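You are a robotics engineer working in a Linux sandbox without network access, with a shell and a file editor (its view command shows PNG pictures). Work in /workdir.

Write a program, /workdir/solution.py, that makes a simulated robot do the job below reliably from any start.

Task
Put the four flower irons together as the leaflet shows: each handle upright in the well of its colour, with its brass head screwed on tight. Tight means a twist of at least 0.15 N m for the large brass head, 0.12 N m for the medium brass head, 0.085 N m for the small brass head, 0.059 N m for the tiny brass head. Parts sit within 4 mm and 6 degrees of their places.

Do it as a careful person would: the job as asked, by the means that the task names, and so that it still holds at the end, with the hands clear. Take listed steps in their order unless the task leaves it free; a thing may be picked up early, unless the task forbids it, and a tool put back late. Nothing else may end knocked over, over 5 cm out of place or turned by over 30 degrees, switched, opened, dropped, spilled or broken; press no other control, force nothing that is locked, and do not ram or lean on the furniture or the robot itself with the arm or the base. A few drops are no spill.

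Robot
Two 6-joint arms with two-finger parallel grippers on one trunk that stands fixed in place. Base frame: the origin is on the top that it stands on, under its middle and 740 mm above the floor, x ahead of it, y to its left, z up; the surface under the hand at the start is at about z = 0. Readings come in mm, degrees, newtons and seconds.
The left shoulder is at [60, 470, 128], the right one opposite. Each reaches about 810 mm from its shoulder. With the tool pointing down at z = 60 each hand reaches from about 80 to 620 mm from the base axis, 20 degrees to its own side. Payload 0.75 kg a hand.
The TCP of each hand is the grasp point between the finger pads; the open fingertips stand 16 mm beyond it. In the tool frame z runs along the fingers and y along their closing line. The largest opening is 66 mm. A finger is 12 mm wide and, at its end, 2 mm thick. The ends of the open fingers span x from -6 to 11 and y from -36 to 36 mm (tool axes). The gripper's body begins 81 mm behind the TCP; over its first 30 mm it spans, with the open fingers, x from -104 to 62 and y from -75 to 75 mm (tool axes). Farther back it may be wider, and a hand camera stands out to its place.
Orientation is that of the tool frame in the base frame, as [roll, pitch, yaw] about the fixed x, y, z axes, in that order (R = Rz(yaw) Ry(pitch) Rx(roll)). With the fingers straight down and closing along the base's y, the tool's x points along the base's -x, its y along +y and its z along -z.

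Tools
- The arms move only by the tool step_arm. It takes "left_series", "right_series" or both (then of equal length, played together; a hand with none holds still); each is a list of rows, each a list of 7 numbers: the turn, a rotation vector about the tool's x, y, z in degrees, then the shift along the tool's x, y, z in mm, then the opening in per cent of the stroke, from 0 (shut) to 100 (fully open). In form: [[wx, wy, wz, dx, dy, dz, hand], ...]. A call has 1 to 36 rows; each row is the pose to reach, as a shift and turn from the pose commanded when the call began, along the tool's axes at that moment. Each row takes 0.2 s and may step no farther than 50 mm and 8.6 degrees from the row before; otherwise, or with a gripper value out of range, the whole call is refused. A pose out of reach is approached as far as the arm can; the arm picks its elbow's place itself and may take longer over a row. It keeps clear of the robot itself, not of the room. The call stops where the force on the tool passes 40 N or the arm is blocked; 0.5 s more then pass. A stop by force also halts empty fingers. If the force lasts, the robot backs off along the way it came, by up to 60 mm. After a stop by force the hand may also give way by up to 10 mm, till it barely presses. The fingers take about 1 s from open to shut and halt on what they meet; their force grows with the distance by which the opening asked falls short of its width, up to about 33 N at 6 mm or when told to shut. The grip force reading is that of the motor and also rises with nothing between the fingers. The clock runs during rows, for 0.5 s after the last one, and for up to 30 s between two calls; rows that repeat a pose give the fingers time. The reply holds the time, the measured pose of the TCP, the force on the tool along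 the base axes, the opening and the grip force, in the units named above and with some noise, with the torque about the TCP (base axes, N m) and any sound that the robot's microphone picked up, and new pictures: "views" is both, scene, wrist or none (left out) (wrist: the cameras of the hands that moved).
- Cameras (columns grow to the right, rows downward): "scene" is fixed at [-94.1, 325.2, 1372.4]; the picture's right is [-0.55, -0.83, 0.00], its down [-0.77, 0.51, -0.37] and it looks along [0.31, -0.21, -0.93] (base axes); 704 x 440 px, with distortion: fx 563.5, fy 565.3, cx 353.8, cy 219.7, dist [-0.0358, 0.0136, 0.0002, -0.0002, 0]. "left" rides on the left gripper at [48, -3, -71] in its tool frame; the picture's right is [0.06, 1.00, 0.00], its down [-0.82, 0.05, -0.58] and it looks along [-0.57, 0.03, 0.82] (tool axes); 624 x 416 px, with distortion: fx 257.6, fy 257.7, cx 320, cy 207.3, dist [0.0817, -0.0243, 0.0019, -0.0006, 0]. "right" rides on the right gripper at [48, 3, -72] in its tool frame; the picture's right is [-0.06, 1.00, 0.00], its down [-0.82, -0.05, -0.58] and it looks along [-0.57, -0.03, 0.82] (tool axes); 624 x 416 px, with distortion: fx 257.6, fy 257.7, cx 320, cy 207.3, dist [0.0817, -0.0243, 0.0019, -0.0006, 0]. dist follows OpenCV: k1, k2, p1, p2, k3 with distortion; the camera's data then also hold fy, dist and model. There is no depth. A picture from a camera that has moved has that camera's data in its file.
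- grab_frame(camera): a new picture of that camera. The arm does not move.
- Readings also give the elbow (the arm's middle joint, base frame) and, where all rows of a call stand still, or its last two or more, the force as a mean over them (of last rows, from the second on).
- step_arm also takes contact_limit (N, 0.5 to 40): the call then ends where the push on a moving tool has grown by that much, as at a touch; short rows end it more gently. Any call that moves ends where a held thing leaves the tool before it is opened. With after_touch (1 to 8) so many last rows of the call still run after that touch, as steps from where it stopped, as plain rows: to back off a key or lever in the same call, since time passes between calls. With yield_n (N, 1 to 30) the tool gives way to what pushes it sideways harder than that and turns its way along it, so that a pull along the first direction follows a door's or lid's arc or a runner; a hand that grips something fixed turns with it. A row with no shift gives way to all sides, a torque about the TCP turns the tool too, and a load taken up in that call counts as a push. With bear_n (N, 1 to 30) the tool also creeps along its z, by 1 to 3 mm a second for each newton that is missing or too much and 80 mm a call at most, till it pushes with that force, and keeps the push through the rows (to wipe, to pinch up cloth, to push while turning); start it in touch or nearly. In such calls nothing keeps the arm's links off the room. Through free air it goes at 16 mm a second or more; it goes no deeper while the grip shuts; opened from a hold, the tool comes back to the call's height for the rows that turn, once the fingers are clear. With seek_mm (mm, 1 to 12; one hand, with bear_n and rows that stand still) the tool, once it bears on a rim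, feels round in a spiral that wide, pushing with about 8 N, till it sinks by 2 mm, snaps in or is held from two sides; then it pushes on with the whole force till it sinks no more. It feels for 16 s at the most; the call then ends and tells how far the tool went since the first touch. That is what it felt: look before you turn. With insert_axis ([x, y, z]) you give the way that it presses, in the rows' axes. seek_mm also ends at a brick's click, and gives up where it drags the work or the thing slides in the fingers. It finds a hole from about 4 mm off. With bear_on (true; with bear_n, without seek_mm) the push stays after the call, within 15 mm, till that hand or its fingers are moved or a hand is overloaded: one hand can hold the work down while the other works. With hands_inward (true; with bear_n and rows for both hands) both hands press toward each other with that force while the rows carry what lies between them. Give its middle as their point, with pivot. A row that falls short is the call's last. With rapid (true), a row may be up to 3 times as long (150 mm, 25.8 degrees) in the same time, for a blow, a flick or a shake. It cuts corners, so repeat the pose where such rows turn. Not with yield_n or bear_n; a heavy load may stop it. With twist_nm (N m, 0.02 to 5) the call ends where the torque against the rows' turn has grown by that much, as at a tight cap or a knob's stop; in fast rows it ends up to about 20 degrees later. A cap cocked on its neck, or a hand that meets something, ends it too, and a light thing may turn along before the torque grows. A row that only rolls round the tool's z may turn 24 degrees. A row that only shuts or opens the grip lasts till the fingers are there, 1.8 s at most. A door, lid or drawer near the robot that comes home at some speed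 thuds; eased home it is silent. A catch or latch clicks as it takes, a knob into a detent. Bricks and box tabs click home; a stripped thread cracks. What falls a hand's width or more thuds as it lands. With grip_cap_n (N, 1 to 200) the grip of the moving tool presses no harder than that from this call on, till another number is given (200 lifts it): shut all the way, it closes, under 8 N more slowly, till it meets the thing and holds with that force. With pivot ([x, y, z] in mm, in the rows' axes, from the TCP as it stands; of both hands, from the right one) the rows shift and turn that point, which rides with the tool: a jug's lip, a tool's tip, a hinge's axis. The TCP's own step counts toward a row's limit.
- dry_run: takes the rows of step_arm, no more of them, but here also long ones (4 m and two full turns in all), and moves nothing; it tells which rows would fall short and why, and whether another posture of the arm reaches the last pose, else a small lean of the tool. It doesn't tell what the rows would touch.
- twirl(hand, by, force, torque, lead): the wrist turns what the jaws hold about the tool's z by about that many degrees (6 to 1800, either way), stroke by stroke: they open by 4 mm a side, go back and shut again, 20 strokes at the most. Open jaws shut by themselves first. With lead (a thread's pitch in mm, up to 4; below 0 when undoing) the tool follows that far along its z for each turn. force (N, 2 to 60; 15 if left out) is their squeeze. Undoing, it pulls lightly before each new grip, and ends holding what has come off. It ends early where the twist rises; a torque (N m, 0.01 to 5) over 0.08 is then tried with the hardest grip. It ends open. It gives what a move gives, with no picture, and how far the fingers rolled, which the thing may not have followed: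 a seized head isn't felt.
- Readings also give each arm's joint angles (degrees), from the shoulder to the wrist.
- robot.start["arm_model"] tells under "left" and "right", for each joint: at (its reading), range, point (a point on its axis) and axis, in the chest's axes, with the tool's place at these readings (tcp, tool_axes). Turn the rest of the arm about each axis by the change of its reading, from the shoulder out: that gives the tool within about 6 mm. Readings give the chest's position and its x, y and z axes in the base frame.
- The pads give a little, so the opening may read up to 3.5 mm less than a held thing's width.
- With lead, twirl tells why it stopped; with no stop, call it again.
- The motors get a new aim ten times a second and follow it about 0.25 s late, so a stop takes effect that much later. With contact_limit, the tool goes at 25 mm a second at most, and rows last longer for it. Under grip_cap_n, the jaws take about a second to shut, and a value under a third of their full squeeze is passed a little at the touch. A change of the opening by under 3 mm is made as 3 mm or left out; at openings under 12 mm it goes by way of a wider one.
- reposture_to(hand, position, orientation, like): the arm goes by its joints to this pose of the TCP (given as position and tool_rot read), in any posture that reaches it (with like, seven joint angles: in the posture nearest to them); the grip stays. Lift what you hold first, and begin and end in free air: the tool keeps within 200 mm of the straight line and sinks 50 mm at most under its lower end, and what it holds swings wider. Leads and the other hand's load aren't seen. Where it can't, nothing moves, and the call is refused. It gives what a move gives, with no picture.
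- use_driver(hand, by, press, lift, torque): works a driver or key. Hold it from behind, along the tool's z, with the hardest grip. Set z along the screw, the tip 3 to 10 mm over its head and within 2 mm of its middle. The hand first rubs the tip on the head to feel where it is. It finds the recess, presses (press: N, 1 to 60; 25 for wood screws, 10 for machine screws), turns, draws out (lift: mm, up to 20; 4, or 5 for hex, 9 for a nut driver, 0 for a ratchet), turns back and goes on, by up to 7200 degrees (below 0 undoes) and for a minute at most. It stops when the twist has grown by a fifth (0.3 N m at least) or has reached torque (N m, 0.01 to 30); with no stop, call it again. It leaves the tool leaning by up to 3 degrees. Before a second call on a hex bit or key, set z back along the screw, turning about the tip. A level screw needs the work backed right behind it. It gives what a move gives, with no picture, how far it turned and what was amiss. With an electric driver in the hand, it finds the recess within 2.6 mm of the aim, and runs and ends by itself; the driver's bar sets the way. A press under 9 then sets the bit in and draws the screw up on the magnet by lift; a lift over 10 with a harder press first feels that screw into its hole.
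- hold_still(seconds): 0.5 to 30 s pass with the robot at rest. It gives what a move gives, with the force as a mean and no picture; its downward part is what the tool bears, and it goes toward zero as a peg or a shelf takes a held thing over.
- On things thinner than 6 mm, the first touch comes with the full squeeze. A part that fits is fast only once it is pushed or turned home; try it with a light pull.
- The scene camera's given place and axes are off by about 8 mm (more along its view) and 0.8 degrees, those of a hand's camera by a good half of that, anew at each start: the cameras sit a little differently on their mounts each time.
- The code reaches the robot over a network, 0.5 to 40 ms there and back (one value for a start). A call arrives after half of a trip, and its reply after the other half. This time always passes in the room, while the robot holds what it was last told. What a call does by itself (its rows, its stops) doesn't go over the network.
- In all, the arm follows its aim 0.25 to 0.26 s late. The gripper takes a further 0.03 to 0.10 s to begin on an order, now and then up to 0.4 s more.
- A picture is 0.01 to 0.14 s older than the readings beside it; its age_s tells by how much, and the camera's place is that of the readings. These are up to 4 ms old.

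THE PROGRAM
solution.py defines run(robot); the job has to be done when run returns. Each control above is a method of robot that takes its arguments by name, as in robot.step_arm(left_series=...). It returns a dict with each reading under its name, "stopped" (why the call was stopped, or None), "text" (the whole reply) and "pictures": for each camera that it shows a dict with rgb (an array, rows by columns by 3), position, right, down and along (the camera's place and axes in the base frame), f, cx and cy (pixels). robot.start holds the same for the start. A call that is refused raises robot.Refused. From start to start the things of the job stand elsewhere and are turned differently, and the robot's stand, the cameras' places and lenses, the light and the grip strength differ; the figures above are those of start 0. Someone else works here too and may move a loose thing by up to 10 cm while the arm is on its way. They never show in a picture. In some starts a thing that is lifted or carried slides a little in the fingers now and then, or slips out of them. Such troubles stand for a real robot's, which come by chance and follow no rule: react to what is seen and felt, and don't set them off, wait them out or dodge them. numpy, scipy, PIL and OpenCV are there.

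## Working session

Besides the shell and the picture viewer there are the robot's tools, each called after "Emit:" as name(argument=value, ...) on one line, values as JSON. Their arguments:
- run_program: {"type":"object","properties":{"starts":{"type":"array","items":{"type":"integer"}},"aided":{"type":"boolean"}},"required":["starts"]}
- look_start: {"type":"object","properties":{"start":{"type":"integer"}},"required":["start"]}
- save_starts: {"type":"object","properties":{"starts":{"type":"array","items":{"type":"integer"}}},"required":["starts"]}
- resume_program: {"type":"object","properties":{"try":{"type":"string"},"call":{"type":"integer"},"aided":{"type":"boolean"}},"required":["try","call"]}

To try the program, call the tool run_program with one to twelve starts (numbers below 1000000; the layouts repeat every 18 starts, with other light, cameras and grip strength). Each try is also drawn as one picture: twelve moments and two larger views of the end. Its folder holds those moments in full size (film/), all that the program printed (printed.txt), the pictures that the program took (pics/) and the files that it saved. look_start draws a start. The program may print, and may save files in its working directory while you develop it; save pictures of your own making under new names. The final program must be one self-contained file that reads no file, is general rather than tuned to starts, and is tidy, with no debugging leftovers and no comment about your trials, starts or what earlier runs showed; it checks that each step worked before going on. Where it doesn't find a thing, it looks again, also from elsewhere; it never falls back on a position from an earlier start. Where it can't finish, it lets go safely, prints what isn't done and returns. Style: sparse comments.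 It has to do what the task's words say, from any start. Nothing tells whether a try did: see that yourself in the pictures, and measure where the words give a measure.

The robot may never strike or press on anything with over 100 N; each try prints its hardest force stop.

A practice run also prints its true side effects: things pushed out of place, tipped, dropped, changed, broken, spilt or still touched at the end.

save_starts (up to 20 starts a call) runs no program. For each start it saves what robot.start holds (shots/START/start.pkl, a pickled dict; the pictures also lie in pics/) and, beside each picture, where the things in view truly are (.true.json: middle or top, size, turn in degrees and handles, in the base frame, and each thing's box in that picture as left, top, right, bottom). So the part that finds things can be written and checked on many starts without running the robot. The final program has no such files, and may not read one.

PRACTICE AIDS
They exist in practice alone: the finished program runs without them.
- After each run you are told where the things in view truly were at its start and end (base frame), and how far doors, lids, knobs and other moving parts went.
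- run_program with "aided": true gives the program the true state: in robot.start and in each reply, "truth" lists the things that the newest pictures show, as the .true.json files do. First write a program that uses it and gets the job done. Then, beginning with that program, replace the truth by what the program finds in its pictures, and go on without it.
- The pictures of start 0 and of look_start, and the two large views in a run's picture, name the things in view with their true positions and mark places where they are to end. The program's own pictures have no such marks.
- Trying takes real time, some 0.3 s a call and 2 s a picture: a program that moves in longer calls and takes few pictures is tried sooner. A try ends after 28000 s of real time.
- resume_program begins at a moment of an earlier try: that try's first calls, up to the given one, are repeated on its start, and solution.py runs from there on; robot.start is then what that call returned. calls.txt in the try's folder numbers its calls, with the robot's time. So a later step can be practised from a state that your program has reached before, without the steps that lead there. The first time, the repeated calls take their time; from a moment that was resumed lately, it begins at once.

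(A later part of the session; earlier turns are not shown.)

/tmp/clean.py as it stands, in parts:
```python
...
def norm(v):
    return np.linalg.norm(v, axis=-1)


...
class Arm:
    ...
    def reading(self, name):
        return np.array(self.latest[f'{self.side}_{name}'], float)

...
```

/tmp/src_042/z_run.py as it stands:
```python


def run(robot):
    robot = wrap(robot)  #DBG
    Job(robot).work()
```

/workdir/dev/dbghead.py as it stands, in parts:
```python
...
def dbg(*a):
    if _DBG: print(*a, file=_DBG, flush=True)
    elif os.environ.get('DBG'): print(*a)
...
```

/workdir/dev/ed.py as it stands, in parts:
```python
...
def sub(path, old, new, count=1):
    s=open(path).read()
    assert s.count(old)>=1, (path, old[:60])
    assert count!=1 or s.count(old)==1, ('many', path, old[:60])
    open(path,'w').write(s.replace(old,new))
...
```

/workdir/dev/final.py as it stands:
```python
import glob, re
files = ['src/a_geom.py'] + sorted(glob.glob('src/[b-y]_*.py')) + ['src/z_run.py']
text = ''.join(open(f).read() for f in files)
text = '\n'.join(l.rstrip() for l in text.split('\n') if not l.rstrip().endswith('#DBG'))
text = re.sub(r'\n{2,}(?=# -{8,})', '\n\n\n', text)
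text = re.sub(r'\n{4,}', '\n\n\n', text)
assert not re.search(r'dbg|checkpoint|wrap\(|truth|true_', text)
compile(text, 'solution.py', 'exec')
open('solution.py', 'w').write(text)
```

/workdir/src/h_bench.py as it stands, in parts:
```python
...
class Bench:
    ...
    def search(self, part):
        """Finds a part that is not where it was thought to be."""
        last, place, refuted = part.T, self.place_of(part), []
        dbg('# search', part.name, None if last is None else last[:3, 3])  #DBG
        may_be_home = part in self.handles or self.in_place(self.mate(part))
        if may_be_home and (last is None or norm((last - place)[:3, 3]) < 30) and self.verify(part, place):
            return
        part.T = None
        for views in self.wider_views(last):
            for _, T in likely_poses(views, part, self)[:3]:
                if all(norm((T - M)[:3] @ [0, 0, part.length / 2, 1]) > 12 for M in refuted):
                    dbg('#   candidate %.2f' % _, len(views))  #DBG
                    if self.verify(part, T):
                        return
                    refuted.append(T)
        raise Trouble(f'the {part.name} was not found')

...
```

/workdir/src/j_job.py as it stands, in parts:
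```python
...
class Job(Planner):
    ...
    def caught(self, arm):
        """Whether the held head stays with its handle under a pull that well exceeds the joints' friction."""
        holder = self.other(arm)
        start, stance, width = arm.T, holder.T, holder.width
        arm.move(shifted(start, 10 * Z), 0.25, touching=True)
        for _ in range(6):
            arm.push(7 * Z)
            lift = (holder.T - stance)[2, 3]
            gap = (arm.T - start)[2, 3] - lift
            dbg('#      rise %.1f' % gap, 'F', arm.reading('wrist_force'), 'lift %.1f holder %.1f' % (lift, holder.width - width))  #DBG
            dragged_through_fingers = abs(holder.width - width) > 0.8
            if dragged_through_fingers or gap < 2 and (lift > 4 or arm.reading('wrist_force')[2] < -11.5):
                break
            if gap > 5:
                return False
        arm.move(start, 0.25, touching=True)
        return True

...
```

Emit:
run_program(starts=[2016,2017,2018,2019,2020,2021,2022,2041,2024])

```text
start 2016: the program ran to its end; ended at 1035 s after 705 calls; force stops 0; side effects: none; picture: runs/046_start2016/film.png
truly, at the start (base frame, mm): red iron handle middle [411.0, 320.0, 22.0], turned -64.0 degrees; green iron handle middle [359.0, 428.0, 22.0], turned -64.0 degrees; blue iron handle middle [437.0, 266.0, 22.0], turned -64.0 degrees; yellow iron handle middle [385.0, 374.0, 22.0], turned -64.0 degrees; large brass head middle [412.0, -74.0, 13.0], turned 155.0 degrees; medium brass head middle [416.0, -367.0, 10.0], turned 67.0 degrees; small brass head middle [407.0, -187.0, 8.0], turned -17.0 degrees; tiny brass head middle [237.0, -330.0, 45.0], turned -100.0 degrees; handle rest middle [398.0, 347.0, 7.0], turned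 -64.0 degrees; drilled block middle [242.0, -300.0, 21.0], turned -100.0 degrees; leaflet middle [627.0, 37.0, 133.0], turned -89.0 degrees
truly, at the end (base frame, mm): red iron handle middle [333.0, 119.0, 76.0], turned 145.0 degrees; green iron handle middle [333.0, 53.0, 76.0], turned -64.0 degrees; blue iron handle middle [332.0, -12.0, 76.0], turned -66.0 degrees; yellow iron handle middle [333.0, -79.0, 76.0], turned -93.0 degrees; large brass head middle [333.0, 120.0, 182.0], turned -52.0 degrees; medium brass head middle [332.0, 53.0, 177.0], turned -67.0 degrees; small brass head middle [332.0, -13.0, 174.0], turned -69.0 degrees; tiny brass head middle [333.0, -79.0, 171.0], turned -144.0 degrees; drilled block middle [242.0, -300.0, 21.0], turned -100.0 degrees; handle rest middle [398.0, 347.0, 7.0], turned -64.0 degrees
The large head is on the red handle, tightened with 0.22 N m.
The medium head is on the green handle, tightened with 0.21 N m.
The small head is on the blue handle, tightened with 0.15 N m.
The tiny head is on the yellow handle, tightened with 0.11 N m.

start 2017: the program ran to its end; ended at 1108 s after 802 calls; force stops 0; side effects: none; picture: runs/046_start2017/film.png
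truly, at the start (base frame, mm): red iron handle middle [245.0, 294.0, 22.0], turned -89.0 degrees; green iron handle middle [242.0, 414.0, 22.0], turned -89.0 degrees; blue iron handle middle [247.0, 234.0, 22.0], turned -89.0 degrees; yellow iron handle middle [244.0, 354.0, 22.0], turned -89.0 degrees; large brass head middle [427.0, -277.0, 13.0], turned 77.0 degrees; medium brass head middle [259.0, -232.0, 10.0], turned 46.0 degrees; small brass head middle [404.0, -12.0, 8.0], turned 61.0 degrees; tiny brass head middle [358.0, -325.0, 45.0], turned -90.0 degrees; handle rest middle [245.0, 324.0, 7.0], turned -89.0 degrees; drilled block middle [358.0, -295.0, 21.0], turned -90.0 degrees; leaflet middle [604.0, -52.0, 133.0], turned -90.0 degrees
truly, at the end (base frame, mm): red iron handle middle [333.0, 119.0, 76.0], turned 143.0 degrees; green iron handle middle [333.0, 52.0, 76.0], turned -48.0 degrees; blue iron handle middle [333.0, -13.0, 76.0], turned -66.0 degrees; yellow iron handle middle [334.0, -80.0, 76.0], turned -77.0 degrees; large brass head middle [333.0, 119.0, 182.0], turned -34.0 degrees; medium brass head middle [332.0, 52.0, 177.0], turned -47.0 degrees; small brass head middle [334.0, -13.0, 174.0], turned -70.0 degrees; tiny brass head middle [334.0, -80.0, 171.0], turned -114.0 degrees; handle rest middle [245.0, 324.0, 7.0], turned -89.0 degrees; drilled block middle [357.0, -295.0, 21.0], turned -90.0 degrees
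The large head is on the red handle, tightened with 0.32 N m.
The medium head is on the green handle, tightened with 0.22 N m.
The small head is on the blue handle, tightened with 0.17 N m.
The tiny head is on the yellow handle, tightened with 0.15 N m.

start 2018: the program ran to its end; ended at 1106 s after 757 calls; force stops 0; side effects: none; picture: runs/046_start2018/film.png
truly, at the start (base frame, mm): red iron handle middle [263.0, 228.0, 22.0], turned -88.0 degrees; green iron handle middle [259.0, 348.0, 22.0], turned -88.0 degrees; blue iron handle middle [265.0, 168.0, 22.0], turned -88.0 degrees; yellow iron handle middle [261.0, 288.0, 22.0], turned -88.0 degrees; large brass head middle [392.0, -46.0, 13.0], turned 137.0 degrees; medium brass head middle [357.0, -310.0, 10.0], turned 113.0 degrees; small brass head middle [234.0, -10.0, 8.0], turned -81.0 degrees; tiny brass head middle [198.0, -333.0, 45.0], turned -77.0 degrees; handle rest middle [262.0, 258.0, 7.0], turned -88.0 degrees; leaflet middle [564.0, -44.0, 133.0], turned -89.0 degrees; drilled block middle [191.0, -303.0, 21.0], turned -77.0 degrees
truly, at the end (base frame, mm): red iron handle middle [283.0, 69.0, 76.0], turned 144.0 degrees; green iron handle middle [283.0, 3.0, 76.0], turned -88.0 degrees; blue iron handle middle [284.0, -62.0, 76.0], turned -67.0 degrees; yellow iron handle middle [283.0, -129.0, 76.0], turned -89.0 degrees; large brass head middle [283.0, 69.0, 182.0], turned -42.0 degrees; medium brass head middle [283.0, 3.0, 177.0], turned -58.0 degrees; small brass head middle [284.0, -62.0, 174.0], turned -1.0 degrees; tiny brass head middle [283.0, -129.0, 171.0], turned -34.0 degrees; drilled block middle [191.0, -305.0, 21.0], turned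 -77.0 degrees; handle rest middle [262.0, 260.0, 7.0], turned -88.0 degrees
Trouble: the red handle has slipped out of the fingers
Trouble: the small head has slipped out of the fingers
The large head is on the red handle, tightened with 0.22 N m.
The medium head is on the green handle, tightened with 0.21 N m.
The small head is on the blue handle, tightened with 0.18 N m.
The tiny head is on the yellow handle, tightened with 0.12 N m.

start 2019: the program ran to its end; ended at 1241 s after 818 calls; force stops 0; side effects: none; picture: runs/046_start2019/film.png
truly, at the start (base frame, mm): red iron handle middle [381.0, 222.0, 22.0], turned -75.0 degrees; green iron handle middle [349.0, 338.0, 22.0], turned -75.0 degrees; blue iron handle middle [397.0, 164.0, 22.0], turned -75.0 degrees; yellow iron handle middle [365.0, 280.0, 22.0], turned -75.0 degrees; large brass head middle [96.0, -295.0, 13.0], turned -144.0 degrees; medium brass head middle [493.0, -351.0, 10.0], turned 108.0 degrees; small brass head middle [202.0, -9.0, 8.0], turned -98.0 degrees; tiny brass head middle [327.0, -379.0, 45.0], turned -86.0 degrees; leaflet middle [587.0, -30.0, 133.0], turned -90.0 degrees; handle rest middle [373.0, 251.0, 7.0], turned -75.0 degrees; drilled block middle [325.0, -349.0, 21.0], turned -86.0 degrees
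truly, at the end (base frame, mm): red iron handle middle [283.0, 69.0, 76.0], turned -85.0 degrees; green iron handle middle [283.0, 2.0, 76.0], turned -91.0 degrees; blue iron handle middle [283.0, -62.0, 76.0], turned -73.0 degrees; yellow iron handle middle [283.0, -129.0, 76.0], turned -72.0 degrees; large brass head middle [283.0, 69.0, 182.0], turned -32.0 degrees; medium brass head middle [284.0, 2.0, 177.0], turned -51.0 degrees; small brass head middle [283.0, -62.0, 174.0], turned -163.0 degrees; tiny brass head middle [283.0, -129.0, 171.0], turned 99.0 degrees; drilled block middle [325.0, -349.0, 21.0], turned -86.0 degrees; handle rest middle [373.0, 251.0, 7.0], turned -75.0 degrees; cream rose middle [162.0, 805.0, 71.0], turned 180.0 degrees
Trouble: the tiny head has slipped out of the fingers
Trouble: the tiny head was not found
The large head is on the red handle, tightened with 0.23 N m.
The medium head is on the green handle, tightened with 0.23 N m.
The small head is on the blue handle, tightened with 0.19 N m.
The tiny head is on the yellow handle, tightened with 0.13 N m.

start 2020: the program ran to its end; ended at 978 s after 676 calls; force stops 0; side effects: none; picture: runs/046_start2020/film.png
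truly, at the start (base frame, mm): red iron handle middle [254.0, 272.0, 22.0], turned -62.0 degrees; green iron handle middle [197.0, 377.0, 22.0], turned -62.0 degrees; blue iron handle middle [283.0, 219.0, 22.0], turned -62.0 degrees; yellow iron handle middle [226.0, 324.0, 22.0], turned -62.0 degrees; large brass head middle [252.0, -434.0, 13.0], turned -156.0 degrees; medium brass head middle [420.0, -273.0, 10.0], turned -59.0 degrees; small brass head middle [392.0, -430.0, 8.0], turned 69.0 degrees; tiny brass head middle [292.0, -254.0, 45.0], turned -73.0 degrees; drilled block middle [283.0, -225.0, 21.0], turned -73.0 degrees; leaflet middle [598.0, 121.0, 133.0], turned -86.0 degrees; handle rest middle [240.0, 298.0, 7.0], turned -62.0 degrees; grey stock box middle [648.0, -430.0, 29.0], turned -88.0 degrees
truly, at the end (base frame, mm): red iron handle middle [332.0, 118.0, 76.0], turned 157.0 degrees; green iron handle middle [333.0, 53.0, 76.0], turned -53.0 degrees; blue iron handle middle [333.0, -13.0, 76.0], turned -59.0 degrees; yellow iron handle middle [333.0, -80.0, 76.0], turned -94.0 degrees; large brass head middle [332.0, 118.0, 182.0], turned -83.0 degrees; medium brass head middle [334.0, 53.0, 177.0], turned -44.0 degrees; small brass head middle [332.0, -13.0, 174.0], turned -58.0 degrees; tiny brass head middle [333.0, -80.0, 171.0], turned -114.0 degrees; handle rest middle [240.0, 298.0, 7.0], turned -62.0 degrees; drilled block middle [283.0, -225.0, 21.0], turned -73.0 degrees
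The large head is on the red handle, tightened with 0.23 N m.
The medium head is on the green handle, tightened with 0.22 N m.
The small head is on the blue handle, tightened with 0.17 N m.
The tiny head is on the yellow handle, tightened with 0.16 N m.

start 2021: the program ran to its end; ended at 1076 s after 731 calls; force stops 0; side effects: none; picture: runs/046_start2021/film.png
truly, at the start (base frame, mm): red iron handle middle [259.0, 255.0, 22.0], turned -74.0 degrees; green iron handle middle [225.0, 370.0, 22.0], turned -74.0 degrees; blue iron handle middle [275.0, 197.0, 22.0], turned -74.0 degrees; yellow iron handle middle [242.0, 312.0, 22.0], turned -74.0 degrees; large brass head middle [366.0, -159.0, 13.0], turned -60.0 degrees; medium brass head middle [521.0, -330.0, 10.0], turned 142.0 degrees; small brass head middle [303.0, -287.0, 8.0], turned -99.0 degrees; tiny brass head middle [189.0, -302.0, 45.0], turned -55.0 degrees; leaflet middle [545.0, 75.0, 133.0], turned -93.0 degrees; handle rest middle [250.0, 284.0, 7.0], turned -74.0 degrees; drilled block middle [172.0, -278.0, 21.0], turned -55.0 degrees
truly, at the end (base frame, mm): red iron handle middle [283.0, 69.0, 76.0], turned 149.0 degrees; green iron handle middle [282.0, 3.0, 76.0], turned -96.0 degrees; blue iron handle middle [284.0, -63.0, 76.0], turned -67.0 degrees; yellow iron handle middle [283.0, -129.0, 76.0], turned -69.0 degrees; large brass head middle [283.0, 68.0, 182.0], turned -74.0 degrees; medium brass head middle [282.0, 3.0, 177.0], turned -60.0 degrees; small brass head middle [284.0, -64.0, 174.0], turned -51.0 degrees; tiny brass head middle [283.0, -129.0, 171.0], turned -19.0 degrees; drilled block middle [172.0, -278.0, 21.0], turned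 -55.0 degrees; handle rest middle [250.0, 284.0, 7.0], turned -74.0 degrees
Trouble: the small head has slipped out of the fingers
The large head is on the red handle, tightened with 0.21 N m.
The medium head is on the green handle, tightened with 0.20 N m.
The small head is on the blue handle, tightened with 0.20 N m.
The tiny head is on the yellow handle, tightened with 0.11 N m.

start 2022: the program ran to its end; ended at 1156 s after 779 calls; force stops 0; side effects: none; picture: runs/046_start2022/film.png
truly, at the start (base frame, mm): red iron handle middle [289.0, 367.0, 22.0], turned -103.0 degrees; green iron handle middle [317.0, 484.0, 22.0], turned -103.0 degrees; blue iron handle middle [276.0, 308.0, 22.0], turned -103.0 degrees; yellow iron handle middle [303.0, 425.0, 22.0], turned -103.0 degrees; large brass head middle [331.0, -358.0, 13.0], turned -114.0 degrees; medium brass head middle [479.0, -161.0, 10.0], turned -156.0 degrees; small brass head middle [386.0, 120.0, 8.0], turned -119.0 degrees; tiny brass head middle [223.0, -275.0, 45.0], turned -80.0 degrees; leaflet middle [551.0, 141.0, 133.0], turned -98.0 degrees; handle rest middle [296.0, 396.0, 7.0], turned -103.0 degrees; drilled block middle [217.0, -245.0, 21.0], turned -80.0 degrees
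truly, at the end (base frame, mm): red iron handle middle [284.0, 169.0, 76.0], turned 145.0 degrees; green iron handle middle [282.0, 104.0, 76.0], turned -75.0 degrees; blue iron handle middle [282.0, 37.0, 76.0], turned -96.0 degrees; yellow iron handle middle [283.0, -28.0, 76.0], turned -66.0 degrees; large brass head middle [283.0, 169.0, 182.0], turned -62.0 degrees; medium brass head middle [282.0, 104.0, 177.0], turned -54.0 degrees; small brass head middle [282.0, 37.0, 174.0], turned -8.0 degrees; tiny brass head middle [283.0, -28.0, 171.0], turned -110.0 degrees; handle rest middle [296.0, 396.0, 7.0], turned -103.0 degrees; drilled block middle [217.0, -245.0, 21.0], turned -80.0 degrees
The large head is on the red handle, tightened with 0.25 N m.
The medium head is on the green handle, tightened with 0.20 N m.
The small head is on the blue handle, tightened with 0.20 N m.
The tiny head is on the yellow handle, tightened with 0.17 N m.

start 2041: the program ran to its end; ended at 1103 s after 730 calls; force stops 0; side effects: none; picture: runs/046_start2041/film.png
truly, at the start (base frame, mm): red iron handle middle [339.0, 237.0, 22.0], turned -88.0 degrees; green iron handle middle [334.0, 357.0, 22.0], turned -88.0 degrees; blue iron handle middle [341.0, 177.0, 22.0], turned -88.0 degrees; yellow iron handle middle [336.0, 297.0, 22.0], turned -88.0 degrees; large brass head middle [320.0, -18.0, 13.0], turned -97.0 degrees; medium brass head middle [54.0, -300.0, 10.0], turned 107.0 degrees; small brass head middle [173.0, -68.0, 8.0], turned 63.0 degrees; tiny brass head middle [331.0, -351.0, 45.0], turned -62.0 degrees; handle rest middle [338.0, 267.0, 7.0], turned -88.0 degrees; leaflet middle [537.0, -30.0, 133.0], turned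 -90.0 degrees; drilled block middle [317.0, -324.0, 21.0], turned -62.0 degrees
truly, at the end (base frame, mm): red iron handle middle [233.0, 70.0, 76.0], turned -87.0 degrees; green iron handle middle [233.0, 3.0, 76.0], turned -51.0 degrees; blue iron handle middle [232.0, -63.0, 76.0], turned 167.0 degrees; yellow iron handle middle [233.0, -129.0, 76.0], turned -105.0 degrees; large brass head middle [233.0, 70.0, 182.0], turned -59.0 degrees; medium brass head middle [233.0, 3.0, 177.0], turned -85.0 degrees; small brass head middle [232.0, -63.0, 174.0], turned -78.0 degrees; tiny brass head middle [233.0, -129.0, 171.0], turned -40.0 degrees; drilled block middle [316.0, -324.0, 21.0], turned -62.0 degrees; handle rest middle [338.0, 264.0, 7.0], turned -88.0 degrees; cream rose middle [112.0, 805.0, 71.0], turned 180.0 degrees
Trouble: the blue handle has slipped out of the fingers
The large head is on the red handle, tightened with 0.23 N m.
The medium head is on the green handle, tightened with 0.23 N m.
The small head is on the blue handle, tightened with 0.23 N m.
The tiny head is on the yellow handle, tightened with 0.15 N m.

start 2024: the program ran to its end; ended at 1047 s after 709 calls; force stops 0; side effects: none; picture: runs/046_start2024/film.png
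truly, at the start (base frame, mm): red iron handle middle [293.0, 258.0, 22.0], turned -73.0 degrees; green iron handle middle [257.0, 373.0, 22.0], turned -73.0 degrees; blue iron handle middle [310.0, 201.0, 22.0], turned -73.0 degrees; yellow iron handle middle [275.0, 315.0, 22.0], turned -73.0 degrees; large brass head middle [370.0, -36.0, 13.0], turned 38.0 degrees; medium brass head middle [352.0, -148.0, 10.0], turned -143.0 degrees; small brass head middle [450.0, -411.0, 8.0], turned -11.0 degrees; tiny brass head middle [254.0, -350.0, 45.0], turned -57.0 degrees; leaflet middle [552.0, 45.0, 133.0], turned -98.0 degrees; handle rest middle [284.0, 287.0, 7.0], turned -73.0 degrees; drilled block middle [237.0, -325.0, 21.0], turned -57.0 degrees
truly, at the end (base frame, mm): red iron handle middle [282.0, 69.0, 76.0], turned 147.0 degrees; green iron handle middle [283.0, 3.0, 76.0], turned -87.0 degrees; blue iron handle middle [282.0, -63.0, 76.0], turned -75.0 degrees; yellow iron handle middle [283.0, -129.0, 76.0], turned -91.0 degrees; large brass head middle [282.0, 70.0, 182.0], turned -23.0 degrees; medium brass head middle [283.0, 3.0, 177.0], turned 5.0 degrees; small brass head middle [283.0, -62.0, 174.0], turned -77.0 degrees; tiny brass head middle [283.0, -129.0, 171.0], turned -23.0 degrees; drilled block middle [237.0, -325.0, 21.0], turned -57.0 degrees; handle rest middle [284.0, 287.0, 7.0], turned -73.0 degrees
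Trouble: the medium head has slipped out of the fingers
The large head is on the red handle, tightened with 0.27 N m.
The medium head is on the green handle, tightened with 0.22 N m.
The small head is on the blue handle, tightened with 0.18 N m.
The tiny head is on the yellow handle, tightened with 0.13 N m.
```

```bash
cd /workdir; grep -n '^#' runs/046_start2019/dbg.txt | sed -n '/pick tiny head/,/tighten tiny/p' | cut -c1-190; grep -n 'candidate tiny\|call .* picture' runs/046_start2019/dbg.txt | awk -F: '$1>1300' | sed -n 1,70p | cut -c1-120
```

```text
1243:# pick tiny head right cost 0.8 axis [0.21 0.   0.98] tool z [ 0.19  0.06 -0.98] 38.0
1261:# steady yellow handle left cost 2.4447549390269154 tool z [ 0.91 -0.33 -0.26]
1271:# hover cost 0.6 tool z [ 0.03  0.21 -0.98]
1294:#   gauge [ 0.    5.97 14.77] bore [ 286.81 -130.29  140.18] clues 3 res 0.5 tilt 1.1 
1305:#      pecked [ 2.69  1.12 -5.79]
1308:#      rise 3.3 F [ -2.2  -0.6 -20.3] lift 1.8 holder -0.2
1310:# TROUBLE the tiny head has slipped out of the fingers 
1316:# search tiny head [ 286.34 -133.85   20.  ]
1360:#   candidate 0.16 15
1369:#   verify tiny head [ 304.98 -123.29   61.95] [0.21 0.21 0.96] shares 0.38 0.18 apart [-12.82   7.65 -53.52] skew 3.7 
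1411:# TROUBLE the tiny head was not found 
1415:# search tiny head None
1422:#   verify tiny head [ 295.95 -127.89  197.52] [ 0.1   0.01 -1.  ] shares 0.83 0.94 apart [9.45 1.23 0.17] skew 1.0 
1425:# tighten tiny head right cost 1.3517695118580217 tool z [-0. -0. -1.]
1318:   [call 591 picture {'camera': 'right'}]
1320:   [call 593 picture {'camera': 'right'}]
1322:   [call 595 picture {'camera': 'right'}]
1323:   candidate tiny head [355.87  36.73 110.77] [-0.84 -0.37  0.39] 23 0.14 2
1324:   candidate tiny head [ 499.65 -121.37   51.72] [-0.4  -0.49  0.77] 15 0.15 1
1325:   candidate tiny head [ 482.72 -135.73   70.48] [-0.7  -0.33  0.63] 16 0.16 1
1326:   candidate tiny head [455.88  90.23  57.7 ] [0.84 0.55 0.  ] 23 0.17 2
1328:   [call 597 picture {'camera': 'right'}]
1330:   [call 599 picture {'camera': 'right'}]
1332:   [call 601 picture {'camera': 'right'}]
1334:   [call 603 picture {'camera': 'right'}]
1336:   [call 605 picture {'camera': 'right'}]
1338:   [call 607 picture {'camera': 'right'}]
1339:   candidate tiny head [ 513.83 -108.34   47.24] [-0.61 -0.28  0.74] 16 0.05 4
1340:   candidate tiny head [357.73  37.7  109.85] [-0.84 -0.37  0.39] 21 0.13 2
1341:   candidate tiny head [ 290.66 -145.75  118.17] [ 0.13  0.16 -0.98] 16 0.13 2
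1342:   candidate tiny head [ 485.51 -116.49   95.22] [ 0.46  0.1  -0.88] 28 0.13 3
1345:   [call 610 picture {'camera': 'left'}]
1347:   [call 612 picture {'camera': 'left'}]
1349:   [call 614 picture {'camera': 'left'}]
1351:   [call 616 picture {'camera': 'left'}]
1353:   [call 618 picture {'camera': 'left'}]
1355:   [call 620 picture {'camera': 'left'}]
1356:   candidate tiny head [ 513.83 -108.34   47.24] [-0.61 -0.28  0.74] 16 0.05 4
1357:   candidate tiny head [ 288.63 -145.21  114.34] [-0.04 -0.22  0.98] 29 0.11 3
1358:   candidate tiny head [ 473.95 -119.57   96.49] [ 0.39  0.34 -0.86] 41 0.15 4
1359:   candidate tiny head [ 285.52 -116.64   75.76] [0.01 0.25 0.97] 47 0.26 3
1362:   [call 622 picture {'camera': 'right'}]
1364:   [call 624 picture {'camera': 'right'}]
1372:   [call 626 picture {'camera': 'right'}]
1374:   [call 628 picture {'camera': 'right'}]
1376:   [call 630 picture {'camera': 'right'}]
1377:   candidate tiny head [ 513.63 -101.84   37.09] [-0.53 -0.21  0.82] 53 0.14 5
1378:   candidate tiny head [ 288.63 -145.21  114.34] [-0.04 -0.22  0.98] 29 0.11 3
1379:   candidate tiny head [ 473.95 -119.57   96.49] [ 0.39  0.34 -0.86] 41 0.15 4
1380:   candidate tiny head [343.6   34.85 123.56] [-0.78 -0.4   0.48] 34 0.06 6
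1382:   [call 632 picture {'camera': 'right'}]
1384:   [call 634 picture {'camera': 'left'}]
1386:   [call 636 picture {'camera': 'left'}]
1387:   candidate tiny head [ 512.44 -105.27   38.24] [-0.45  0.05  0.89] 103 0.18 8
1388:   candidate tiny head [353.71  41.67 113.11] [-0.81 -0.5   0.32] 59 0.08 8
1389:   candidate tiny head [ 291.42 -144.61  112.99] [ 0.07  0.03 -1.  ] 77 0.22 5
1390:   candidate tiny head [ 256.16 -109.72   23.8 ] [-0.08 -1.   -0.05] 86 0.19 9
1392:   [call 638 picture {'camera': 'right'}]
1394:   [call 640 picture {'camera': 'right'}]
1396:   [call 642 picture {'camera': 'right'}]
1397:   candidate tiny head [353.94  41.5  113.04] [-0.81 -0.49  0.32] 57 0.08 8
1398:   candidate tiny head [ 514.14 -109.95   36.44] [-0.52  0.12  0.84] 94 0.14 9
1399:   candidate tiny head [ 291.42 -144.61  112.99] [ 0.07  0.03 -1.  ] 77 0.22 5
1400:   candidate tiny head [ 256.16 -109.72   23.8 ] [-0.08 -1.   -0.05] 86 0.19 9
1402:   [call 644 picture {'camera': 'right'}]
1404:   [call 646 picture {'camera': 'right'}]
1406:   [call 648 picture {'camera': 'right'}]
1407:   candidate tiny head [ 514.97 -107.03   44.27] [-0.65 -0.29  0.7 ] 40 0.06 10
1408:   candidate tiny head [353.71  41.67 113.11] [-0.81 -0.5   0.32] 59 0.08 8
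1409:   candidate tiny head [ 291.31 -144.56  113.01] [ 0.1   0.14 -0.98] 93 0.2 7
1410:   candidate tiny head [ 256.16 -109.72   23.8 ] [-0.08 -1.   -0.05] 86 0.19 9
1417:   [call 652 picture {'camera': 'right'}]
1419:   [call 654 picture {'camera': 'right'}]
1430:   [call 658 picture {'camera': 'left'}]
1439:   [call 664 picture {'camera': 'right'}]
1621:   [call 784 picture {'camera': 'right'}]
1623:   [call 786 picture {'camera': 'right'}]
1657:   [call 789 picture {'camera': 'right'}]
1663:   [call 793 picture {'camera': 'left'}]
1676:   [call 796 picture {'camera': 'left'}]
1689:   [call 801 picture {'camera': 'right'}]
1691:   [call 803 picture {'camera': 'right'}]
1725:   [call 805 picture {'camera': 'left'}]
1727:   [call 807 picture {'camera': 'left'}]
```

```bash
cd /workdir; export OMP_NUM_THREADS=1; python3 - <<'E'
import re,glob
# free-air pulls (head not caught): strongest downward force seen
F=[]
for f in glob.glob('runs/04[0-6]_start*/dbg.txt'):
    L=[l for l in open(f) if l.startswith('#      rise')]
    for l in L:
        m=re.match(r'#      rise (\S+) F \[\s*(\S+)\s+(\S+)\s+([-\d.]+)\s*\]',l)
        if m: F.append((float(m[1]),float(m[4])))
free=[f for g,f in F if g>5]; print(len(free),sorted(free)[:6]); print(sorted((g,f) for g,f in F if 2<=g<=5))
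E
cat > /tmp/e6.py <<'E'
import sys; sys.path.insert(0,'dev')
from ed import *
J='src/j_job.py'; H='src/h_bench.py'
sub(H,"norm((last - place)[:3, 3]) < 30)","norm((last - place)[:2, 3]) < 30)")
sub(J,'''            gap = (arm.T - start)[2, 3] - lift
''','''            gap, pull = (arm.T - start)[2, 3] - lift, -arm.reading('wrist_force')[2]
''')
sub(J,'''            if dragged_through_fingers or gap < 2 and (lift > 4 or arm.reading('wrist_force')[2] < -11.5):
''','''            if dragged_through_fingers or gap < 2 and (lift > 4 or pull > 11.5) or gap < 5 and pull > 18:
''')
E
python3 /tmp/e6.py; dev/build.sh src/z_run.py; rm -f runs/0[0-3]*_start*/ck_*.pkl; df -h /workdir | tail -1
```

```text
61 [-6.7, -6.6, -6.3, -6.2, -6.1, -5.9]
[(2.3, -6.8), (2.4, -6.9), (3.3, -20.3)]
/dev/vda        252G   20G   62G  25% /
```

Emit:
run_program(starts=[2025,2026,2027,2028,2029,2030,2032,2033,2034])

```text
start 2025: the program ran to its end; ended at 1041 s after 697 calls; force stops 0; side effects: none; picture: runs/047_start2025/film.png
truly, at the start (base frame, mm): red iron handle middle [331.0, 378.0, 22.0], turned -83.0 degrees; green iron handle middle [315.0, 497.0, 22.0], turned -83.0 degrees; blue iron handle middle [338.0, 318.0, 22.0], turned -83.0 degrees; yellow iron handle middle [323.0, 437.0, 22.0], turned -83.0 degrees; large brass head middle [369.0, 113.0, 13.0], turned -152.0 degrees; medium brass head middle [444.0, -293.0, 10.0], turned -81.0 degrees; small brass head middle [105.0, -332.0, 8.0], turned -121.0 degrees; tiny brass head middle [300.0, -277.0, 45.0], turned -90.0 degrees; leaflet middle [499.0, 36.0, 133.0], turned -85.0 degrees; drilled block middle [300.0, -247.0, 21.0], turned -90.0 degrees; handle rest middle [327.0, 407.0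, 7.0], turned -83.0 degrees
truly, at the end (base frame, mm): red iron handle middle [283.0, 169.0, 76.0], turned -37.0 degrees; green iron handle middle [284.0, 102.0, 76.0], turned -75.0 degrees; blue iron handle middle [283.0, 37.0, 76.0], turned -83.0 degrees; yellow iron handle middle [283.0, -29.0, 76.0], turned -102.0 degrees; large brass head middle [283.0, 169.0, 182.0], turned -103.0 degrees; medium brass head middle [284.0, 102.0, 177.0], turned -76.0 degrees; small brass head middle [283.0, 37.0, 174.0], turned -45.0 degrees; tiny brass head middle [283.0, -29.0, 171.0], turned -120.0 degrees; handle rest middle [327.0, 408.0, 7.0], turned -83.0 degrees; drilled block middle [299.0, -247.0, 21.0], turned -90.0 degrees
The large head is on the red handle, tightened with 0.27 N m.
The medium head is on the green handle, tightened with 0.22 N m.
The small head is on the blue handle, tightened with 0.18 N m.
The tiny head is on the yellow handle, tightened with 0.13 N m.

start 2026: the program ran to its end; ended at 1043 s after 751 calls; force stops 0; side effects: none; picture: runs/047_start2026/film.png
truly, at the start (base frame, mm): red iron handle middle [338.0, 350.0, 22.0], turned -60.0 degrees; green iron handle middle [278.0, 455.0, 22.0], turned -60.0 degrees; blue iron handle middle [367.0, 298.0, 22.0], turned -60.0 degrees; yellow iron handle middle [308.0, 403.0, 22.0], turned -60.0 degrees; large brass head middle [447.0, -467.0, 13.0], turned 176.0 degrees; medium brass head middle [465.0, -367.0, 10.0], turned 43.0 degrees; small brass head middle [271.0, -375.0, 8.0], turned 55.0 degrees; tiny brass head middle [358.0, -325.0, 45.0], turned -90.0 degrees; leaflet middle [539.0, -45.0, 133.0], turned -85.0 degrees; drilled block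 middle [358.0, -295.0, 21.0], turned -90.0 degrees; handle rest middle [323.0, 377.0, 7.0], turned -60.0 degrees
truly, at the end (base frame, mm): red iron handle middle [333.0, 119.0, 76.0], turned -59.0 degrees; green iron handle middle [332.0, 52.0, 76.0], turned -78.0 degrees; blue iron handle middle [332.0, -12.0, 76.0], turned -67.0 degrees; yellow iron handle middle [333.0, -79.0, 76.0], turned -91.0 degrees; large brass head middle [333.0, 118.0, 182.0], turned -66.0 degrees; medium brass head middle [332.0, 52.0, 177.0], turned -55.0 degrees; small brass head middle [332.0, -12.0, 174.0], turned -83.0 degrees; tiny brass head middle [333.0, -79.0, 171.0], turned -123.0 degrees; handle rest middle [322.0, 377.0, 7.0], turned -60.0 degrees; drilled block middle [358.0, -295.0, 21.0], turned -90.0 degrees
The large head is on the red handle, tightened with 0.32 N m.
The medium head is on the green handle, tightened with 0.21 N m.
The small head is on the blue handle, tightened with 0.14 N m.
The tiny head is on the yellow handle, tightened with 0.12 N m.

start 2027: the program ran to its end; ended at 1045 s after 713 calls; force stops 0; side effects: none; picture: runs/047_start2027/film.png
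truly, at the start (base frame, mm): red iron handle middle [304.0, 322.0, 22.0], turned -103.0 degrees; green iron handle middle [331.0, 439.0, 22.0], turned -103.0 degrees; blue iron handle middle [291.0, 263.0, 22.0], turned -103.0 degrees; yellow iron handle middle [317.0, 380.0, 22.0], turned -103.0 degrees; large brass head middle [482.0, -260.0, 13.0], turned 82.0 degrees; medium brass head middle [331.0, -137.0, 10.0], turned 169.0 degrees; small brass head middle [182.0, -335.0, 8.0], turned -42.0 degrees; tiny brass head middle [358.0, -325.0, 45.0], turned -90.0 degrees; drilled block middle [358.0, -295.0, 21.0], turned -90.0 degrees; handle rest middle [311.0, 351.0, 7.0], turned -103.0 degrees; leaflet middle [625.0, 85.0, 133.0], turned -92.0 degrees
truly, at the end (base frame, mm): red iron handle middle [333.0, 119.0, 76.0], turned 146.0 degrees; green iron handle middle [333.0, 53.0, 76.0], turned -55.0 degrees; blue iron handle middle [333.0, -13.0, 76.0], turned -66.0 degrees; yellow iron handle middle [334.0, -79.0, 76.0], turned -82.0 degrees; large brass head middle [333.0, 119.0, 182.0], turned -49.0 degrees; medium brass head middle [334.0, 53.0, 177.0], turned -69.0 degrees; small brass head middle [333.0, -13.0, 174.0], turned -62.0 degrees; tiny brass head middle [334.0, -79.0, 171.0], turned -118.0 degrees; handle rest middle [311.0, 351.0, 7.0], turned -103.0 degrees; drilled block middle [357.0, -296.0, 21.0], turned -90.0 degrees
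The large head is on the red handle, tightened with 0.24 N m.
The medium head is on the green handle, tightened with 0.19 N m.
The small head is on the blue handle, tightened with 0.21 N m.
The tiny head is on the yellow handle, tightened with 0.12 N m.

start 2028: the program ran to its end; ended at 1066 s after 725 calls; force stops 0; side effects: none; picture: runs/047_start2028/film.png
truly, at the start (base frame, mm): red iron handle middle [336.0, 343.0, 22.0], turned -58.0 degrees; green iron handle middle [273.0, 445.0, 22.0], turned -58.0 degrees; blue iron handle middle [368.0, 292.0, 22.0], turned -58.0 degrees; yellow iron handle middle [305.0, 394.0, 22.0], turned -58.0 degrees; large brass head middle [157.0, -141.0, 13.0], turned -30.0 degrees; medium brass head middle [312.0, -305.0, 10.0], turned 164.0 degrees; small brass head middle [429.0, 41.0, 8.0], turned -141.0 degrees; tiny brass head middle [426.0, -238.0, 45.0], turned -89.0 degrees; handle rest middle [320.0, 369.0, 7.0], turned -58.0 degrees; drilled block middle [426.0, -208.0, 21.0], turned -89.0 degrees; leaflet middle [610.0, 7.0, 133.0], turned -89.0 degrees
truly, at the end (base frame, mm): red iron handle middle [333.0, 119.0, 76.0], turned 148.0 degrees; green iron handle middle [333.0, 53.0, 76.0], turned -55.0 degrees; blue iron handle middle [333.0, -12.0, 76.0], turned -64.0 degrees; yellow iron handle middle [333.0, -79.0, 76.0], turned -80.0 degrees; large brass head middle [333.0, 118.0, 182.0], turned -60.0 degrees; medium brass head middle [334.0, 53.0, 177.0], turned -62.0 degrees; small brass head middle [333.0, -12.0, 174.0], turned -165.0 degrees; tiny brass head middle [333.0, -79.0, 171.0], turned -115.0 degrees; handle rest middle [321.0, 368.0, 7.0], turned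 -58.0 degrees; drilled block middle [425.0, -208.0, 21.0], turned -89.0 degrees
Trouble: the right arm stopped in row 2 (right hand): the held thing left the tool
The large head is on the red handle, tightened with 0.26 N m.
The medium head is on the green handle, tightened with 0.25 N m.
The small head is on the blue handle, tightened with 0.22 N m.
The tiny head is on the yellow handle, tightened with 0.11 N m.

start 2029: the program ran to its end; ended at 1026 s after 714 calls; force stops 0; side effects: none; picture: runs/047_start2029/film.png
truly, at the start (base frame, mm): red iron handle middle [281.0, 286.0, 22.0], turned -95.0 degrees; green iron handle middle [291.0, 405.0, 22.0], turned -95.0 degrees; blue iron handle middle [276.0, 226.0, 22.0], turned -95.0 degrees; yellow iron handle middle [286.0, 345.0, 22.0], turned -95.0 degrees; large brass head middle [264.0, -103.0, 13.0], turned -95.0 degrees; medium brass head middle [264.0, -433.0, 10.0], turned 111.0 degrees; small brass head middle [203.0, -200.0, 8.0], turned 57.0 degrees; tiny brass head middle [446.0, -397.0, 45.0], turned -68.0 degrees; handle rest middle [284.0, 315.0, 7.0], turned -95.0 degrees; leaflet middle [587.0, -4.0, 133.0], turned -101.0 degrees; drilled block middle [435.0, -369.0, 21.0], turned -68.0 degrees
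truly, at the end (base frame, mm): red iron handle middle [333.0, 69.0, 76.0], turned 149.0 degrees; green iron handle middle [333.0, 3.0, 76.0], turned -63.0 degrees; blue iron handle middle [333.0, -63.0, 76.0], turned -79.0 degrees; yellow iron handle middle [332.0, -129.0, 76.0], turned -83.0 degrees; large brass head middle [333.0, 69.0, 182.0], turned 116.0 degrees; medium brass head middle [334.0, 3.0, 177.0], turned -75.0 degrees; small brass head middle [333.0, -63.0, 174.0], turned -63.0 degrees; tiny brass head middle [332.0, -129.0, 171.0], turned 10.0 degrees; handle rest middle [284.0, 315.0, 7.0], turned -95.0 degrees; drilled block middle [435.0, -369.0, 21.0], turned -68.0 degrees; cream rose middle [212.0, 805.0, 71.0], turned 180.0 degrees
The large head is on the red handle, tightened with 0.28 N m.
The medium head is on the green handle, tightened with 0.19 N m.
The small head is on the blue handle, tightened with 0.16 N m.
The tiny head is on the yellow handle, tightened with 0.13 N m.

start 2030: the program ran to its end; ended at 1171 s after 770 calls; force stops 0; side effects: none; picture: runs/047_start2030/film.png
truly, at the start (base frame, mm): red iron handle middle [294.0, 310.0, 22.0], turned -56.0 degrees; green iron handle middle [227.0, 409.0, 22.0], turned -56.0 degrees; blue iron handle middle [328.0, 261.0, 22.0], turned -56.0 degrees; yellow iron handle middle [261.0, 360.0, 22.0], turned -56.0 degrees; large brass head middle [340.0, -58.0, 13.0], turned 94.0 degrees; medium brass head middle [235.0, -175.0, 10.0], turned 81.0 degrees; small brass head middle [464.0, -451.0, 8.0], turned -121.0 degrees; tiny brass head middle [231.0, -403.0, 45.0], turned -57.0 degrees; leaflet middle [548.0, 66.0, 133.0], turned -90.0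 degrees; drilled block middle [215.0, -378.0, 21.0], turned -57.0 degrees; handle rest middle [278.0, 335.0, 7.0], turned -56.0 degrees
truly, at the end (base frame, mm): red iron handle middle [283.0, 69.0, 76.0], turned -155.0 degrees; green iron handle middle [282.0, 3.0, 76.0], turned -93.0 degrees; blue iron handle middle [284.0, -62.0, 76.0], turned 39.0 degrees; yellow iron handle middle [283.0, -129.0, 76.0], turned -85.0 degrees; large brass head middle [283.0, 69.0, 182.0], turned -35.0 degrees; medium brass head middle [282.0, 3.0, 177.0], turned -67.0 degrees; small brass head middle [285.0, -62.0, 174.0], turned -66.0 degrees; tiny brass head middle [283.0, -129.0, 171.0], turned -87.0 degrees; drilled block middle [215.0, -378.0, 21.0], turned -57.0 degrees; handle rest middle [277.0, 335.0, 7.0], turned -56.0 degrees
Trouble: the red handle has slipped out of the fingers
Trouble: the blue handle has slipped out of the fingers
Trouble: the small head has slipped out of the fingers
The large head is on the red handle, tightened with 0.27 N m.
The medium head is on the green handle, tightened with 0.17 N m.
The small head is on the blue handle, tightened with 0.15 N m.
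The tiny head is on the yellow handle, tightened with 0.12 N m.

start 2032: the program ran to its end; ended at 1130 s after 753 calls; force stops 0; side effects: none; picture: runs/047_start2032/film.png
truly, at the start (base frame, mm): red iron handle middle [289.0, 249.0, 22.0], turned -103.0 degrees; green iron handle middle [315.0, 366.0, 22.0], turned -103.0 degrees; blue iron handle middle [275.0, 190.0, 22.0], turned -103.0 degrees; yellow iron handle middle [302.0, 307.0, 22.0], turned -103.0 degrees; large brass head middle [224.0, -37.0, 13.0], turned 79.0 degrees; medium brass head middle [408.0, -297.0, 10.0], turned 107.0 degrees; small brass head middle [197.0, -163.0, 8.0], turned 101.0 degrees; tiny brass head middle [308.0, -385.0, 45.0], turned -89.0 degrees; leaflet middle [577.0, 71.0, 133.0], turned -88.0 degrees; handle rest middle [295.0, 278.0, 7.0], turned -103.0 degrees; drilled block middle [308.0, -355.0, 21.0], turned -89.0 degrees
truly, at the end (base frame, mm): red iron handle middle [283.0, 69.0, 76.0], turned 146.0 degrees; green iron handle middle [283.0, 2.0, 76.0], turned -117.0 degrees; blue iron handle middle [283.0, -63.0, 76.0], turned -84.0 degrees; yellow iron handle middle [283.0, -129.0, 76.0], turned -89.0 degrees; large brass head middle [283.0, 70.0, 182.0], turned -63.0 degrees; medium brass head middle [282.0, 2.0, 177.0], turned -62.0 degrees; small brass head middle [283.0, -63.0, 174.0], turned -57.0 degrees; tiny brass head middle [283.0, -129.0, 171.0], turned -33.0 degrees; drilled block middle [307.0, -356.0, 21.0], turned -89.0 degrees; handle rest middle [295.0, 278.0, 7.0], turned -103.0 degrees
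Trouble: the medium head has slipped out of the fingers
Trouble: the small head has slipped out of the fingers
The large head is on the red handle, tightened with 0.24 N m.
The medium head is on the green handle, tightened with 0.27 N m.
The small head is on the blue handle, tightened with 0.20 N m.
The tiny head is on the yellow handle, tightened with 0.11 N m.

start 2033: the program ran to its end; ended at 1021 s after 700 calls; force stops 0; side effects: none; picture: runs/047_start2033/film.png
truly, at the start (base frame, mm): red iron handle middle [360.0, 333.0, 22.0], turned -69.0 degrees; green iron handle middle [317.0, 444.0, 22.0], turned -69.0 degrees; blue iron handle middle [382.0, 277.0, 22.0], turned -69.0 degrees; yellow iron handle middle [338.0, 389.0, 22.0], turned -69.0 degrees; large brass head middle [280.0, -341.0, 13.0], turned 61.0 degrees; medium brass head middle [233.0, -194.0, 10.0], turned 155.0 degrees; small brass head middle [326.0, -69.0, 45.0], turned -158.0 degrees; tiny brass head middle [447.0, -280.0, 45.0], turned -66.0 degrees; drilled block middle [435.0, -253.0, 21.0], turned -66.0 degrees; handle rest middle [349.0, 361.0, 7.0], turned -69.0 degrees; leaflet middle [637.0, 20.0, 133.0], turned -90.0 degrees
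truly, at the end (base frame, mm): red iron handle middle [333.0, 119.0, 76.0], turned 148.0 degrees; green iron handle middle [333.0, 53.0, 76.0], turned -85.0 degrees; blue iron handle middle [333.0, -13.0, 76.0], turned -95.0 degrees; yellow iron handle middle [333.0, -79.0, 76.0], turned -82.0 degrees; large brass head middle [333.0, 118.0, 182.0], turned -50.0 degrees; medium brass head middle [333.0, 52.0, 177.0], turned -64.0 degrees; small brass head middle [333.0, -13.0, 174.0], turned 134.0 degrees; tiny brass head middle [333.0, -79.0, 171.0], turned -82.0 degrees; handle rest middle [349.0, 361.0, 7.0], turned -69.0 degrees; drilled block middle [435.0, -253.0, 21.0], turned -66.0 degrees
The large head is on the red handle, tightened with 0.24 N m.
The medium head is on the green handle, tightened with 0.19 N m.
The small head is on the blue handle, tightened with 0.17 N m.
The tiny head is on the yellow handle, tightened with 0.10 N m.

start 2034: the program ran to its end; ended at 980 s after 673 calls; force stops 0; side effects: none; picture: runs/047_start2034/film.png
truly, at the start (base frame, mm): red iron handle middle [411.0, 320.0, 22.0], turned -64.0 degrees; green iron handle middle [359.0, 428.0, 22.0], turned -64.0 degrees; blue iron handle middle [437.0, 266.0, 22.0], turned -64.0 degrees; yellow iron handle middle [385.0, 374.0, 22.0], turned -64.0 degrees; large brass head middle [412.0, -74.0, 13.0], turned 155.0 degrees; medium brass head middle [416.0, -367.0, 10.0], turned 67.0 degrees; small brass head middle [407.0, -187.0, 8.0], turned -17.0 degrees; tiny brass head middle [237.0, -330.0, 45.0], turned -100.0 degrees; drilled block middle [242.0, -300.0, 21.0], turned -100.0 degrees; handle rest middle [398.0, 347.0, 7.0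], turned -64.0 degrees; leaflet middle [627.0, 37.0, 133.0], turned -89.0 degrees
truly, at the end (base frame, mm): red iron handle middle [333.0, 119.0, 76.0], turned 146.0 degrees; green iron handle middle [333.0, 53.0, 76.0], turned -61.0 degrees; blue iron handle middle [333.0, -13.0, 76.0], turned -66.0 degrees; yellow iron handle middle [333.0, -79.0, 76.0], turned -83.0 degrees; large brass head middle [333.0, 119.0, 182.0], turned -54.0 degrees; medium brass head middle [333.0, 54.0, 177.0], turned -48.0 degrees; small brass head middle [334.0, -12.0, 174.0], turned -72.0 degrees; tiny brass head middle [333.0, -79.0, 171.0], turned -137.0 degrees; drilled block middle [242.0, -300.0, 21.0], turned -100.0 degrees; handle rest middle [398.0, 347.0, 7.0], turned -64.0 degrees
The large head is on the red handle, tightened with 0.20 N m.
The medium head is on the green handle, tightened with 0.22 N m.
The small head is on the blue handle, tightened with 0.16 N m.
The tiny head is on the yellow handle, tightened with 0.12 N m.
```

```bash
cd /workdir; python3 dev/final.py; wc -l solution.py; awk 'length>120' solution.py; grep -n -i 'dbg\|checkpoint\|pickle\|open(\|truth\|import os' solution.py; sed -n '100,$p' src/c_stand.py | grep -v '#DBG'; tail -8 solution.py; echo ---- comments; grep -n '#' solution.py | cut -c1-140; python3 - <<'E'
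import ast,re,collections
s=open('/workdir/solution.py').read(); t=ast.parse(s)
words=collections.Counter(re.findall(r'[A-Za-z_]\w*',s))
names=set()
for n in ast.walk(t):
    if isinstance(n,(ast.FunctionDef,ast.ClassDef)): names.add(n.name)
    if isinstance(n,ast.Name) and isinstance(n.ctx,ast.Store): names.add(n.id)
    if isinstance(n,ast.Attribute) and isinstance(n.ctx,ast.Store): names.add(n.attr)
    if isinstance(n,ast.alias): names.add(n.asname or n.name)
print('used once:',[n for n in names if words[n]<2])
for f in ast.walk(t):
    if isinstance(f,ast.FunctionDef):
        st={n.id for n in ast.walk(f) if isinstance(n,ast.Name) and isinstance(n.ctx,ast.Store)}|{a.arg for a in f.args.args}
        ld={n.id for n in ast.walk(f) if isinstance(n,ast.Name) and isinstance(n.ctx,ast.Load)}
        u=st-ld-{'_','self'}
        if u: print('unused in',f.name,u)
E
```

```text
2162 solution.py
    if good.sum() < 70 or good.mean() < 0.7 or wooden.mean() < 0.85 or ambiguous:
        return None
    spread = np.linalg.inv(J[good].T @ J[good] / 0.45 ** 2 + 1e-4 * np.eye(6)) + np.diag([0.04] * 3 + [0.2] * 3) ** 2
    return T, np.linalg.cholesky(np.linalg.inv(spread)).T


def white_balance(views, stand):
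    """The gains that give the stand's top the chroma WOOD."""
    P = apply(stand, STAND_TOP)
    tones = [chroma(v.sample(v.smooth, v.project(P)) / v.gain)[~v.blind(v.project(P))] for v in views]
    red, blue = np.exp(WOOD - np.median(np.concatenate(tones), 0))
    return np.array([red, 1, blue])


def read_labels(views, stand, colours):
    """The wells in the order of these colours, by the labels on the stand's near side."""
    label = [[-STAND_SIZE[0] / 2, y, z] for y in range(-20, 21, 8) for z in (-29, -13)]
    P, votes = apply(stand, WELLS[:, None] + label), 0
    for view in views:
        uv = view.project(P)
        weight = ramp(unit(P - view.eye) @ stand[:3, 0], 0.2, 0.5) * ~view.blind(uv)
        votes += np.array([(weight * view.sample(view.paint(colour), uv)).mean(1) for colour in colours])
    rows, order = linear_sum_assignment(votes, maximize=True)
    if (votes[rows, order] > 0.3).sum() < 3:
        raise Trouble('the labels on the stand were not seen')
    return WELLS[order]


JOINT_SPREAD = np.array([1., 0.7, 0.7, 2.5, 2.5, 3.])
MOUNT_SPREAD = np.array([0.4, 0.4, 0.4, 5., 5., 5.])


def calibrate(arms, stand):
    """Fits each arm's joint offsets and camera mount, and the stand's place, to all sightings."""

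    def misfit(x):
        place = inv(pose(turn(x[2] * Z), [x[0], x[1], 0]))
        out = [x[2:3] / 3]
        for arm, v in zip(arms, x[3:].reshape(-1, 12)):
            out += [v[:6] / JOINT_SPREAD, v[6:] / MOUNT_SPREAD]
            for q, camera, T, weight in arm.sightings:
                model = place @ forward(arm.sign, q + v[:6]) @ camera @ nudge(v[6:])
                out.append(weight @ twist(inv(T) @ model))
        return np.concatenate(out)

    x = np.concatenate([stand[:2, 3], [azimuth(stand[:, 0])]] + [np.r_[a.offsets, a.mount_error] for a in arms])
    for sternness in (0.5, 0.5, 1, 1, 1):
        r, J = jacobian(misfit, x, 1e-3)
        w = 1 / np.sqrt(1 + (r / 3) ** 2) ** sternness
        x = x - np.linalg.lstsq(J * w[:, None], r * w, rcond=None)[0]
    for arm, v in zip(arms, x[3:].reshape(-1, 12)):
        arm.offsets, arm.mount_error = v[:6], v[6:]
    return pose(turn(x[2] * Z), [x[0], x[1], 0])

            elif not head.tightened:
                print(f'Not done: the {head.name} is not tight.')
            else:
                print(f'The {head.name} is on the {handle.name}, tightened with {head.twist:.2f} N m.')


def run(robot):
    Job(robot).work()
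---- comments
17:# Units: mm, degrees, N. Poses are 4 x 4 matrices in the base frame.
25:# ---------------------------------------------------------------- geometry
133:# -------------------------------------------------------------- kinematics
180:# ---------------------------------------------------------------- pictures
328:# ------------------------------------------------- the stand, and calibration
424:    # With neither end in sight, one well looks like the next.
481:# -------------------------------------------------------------------- arms
484:BLOCKED = 130.  # force times shortfall, in N mm, that friction does not account for
653:# ------------------------------------------------------- handles and heads
655:PAD, EYE = np.array([2., 0, 7]), np.array([48., 0, -72])  # the middle of the pads and the camera, in the tool frame
890:# ----------------------------------------------------- obstacles and paths
911:TRAVEL = np.array([18., 95.])  # clearance on the way: from the things, and from the table
1025:# ----------------------------------------------------------- finding things
1163:# --------------------------------------------------------------- the bench
1165:GAZE = unit([-0.3, 0, 0.94])  # a line of sight that passes the fingertips, in the tool frame
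1166:HOME = (200, 400, 300, 0, 0)  # x, outward y, z, heading, pitch
1234:    # ---- obstacles and moves
1278:    # ---- looking
1479:# ------------------------------------------------------------ choosing poses
1482:THREAD_START = 12.  # degrees by which a head is turned to catch the thread
1484:DETOUR = 4.  # the cost of laying a part down and taking it anew
1681:# ------------------------------------------------------------------- the job
1683:TWIST_DOUBT = 0.045  # N m; a twist with less than this to spare is followed by a firmer stroke
1691:    # ---- taking and letting go
1729:            # From behind its ball, a head's slant cannot be told.
1816:    # ---- a handle into its well
1865:    # ---- a head onto its handle
1958:    # ---- screwing a head tight
1971:        # The squeeze is so light that the fingers slip on the ball before the handle slips in the other hand.
2058:    # ---- the whole job
used once: ['run']
unused in plain_top {'v', 'u'}
```

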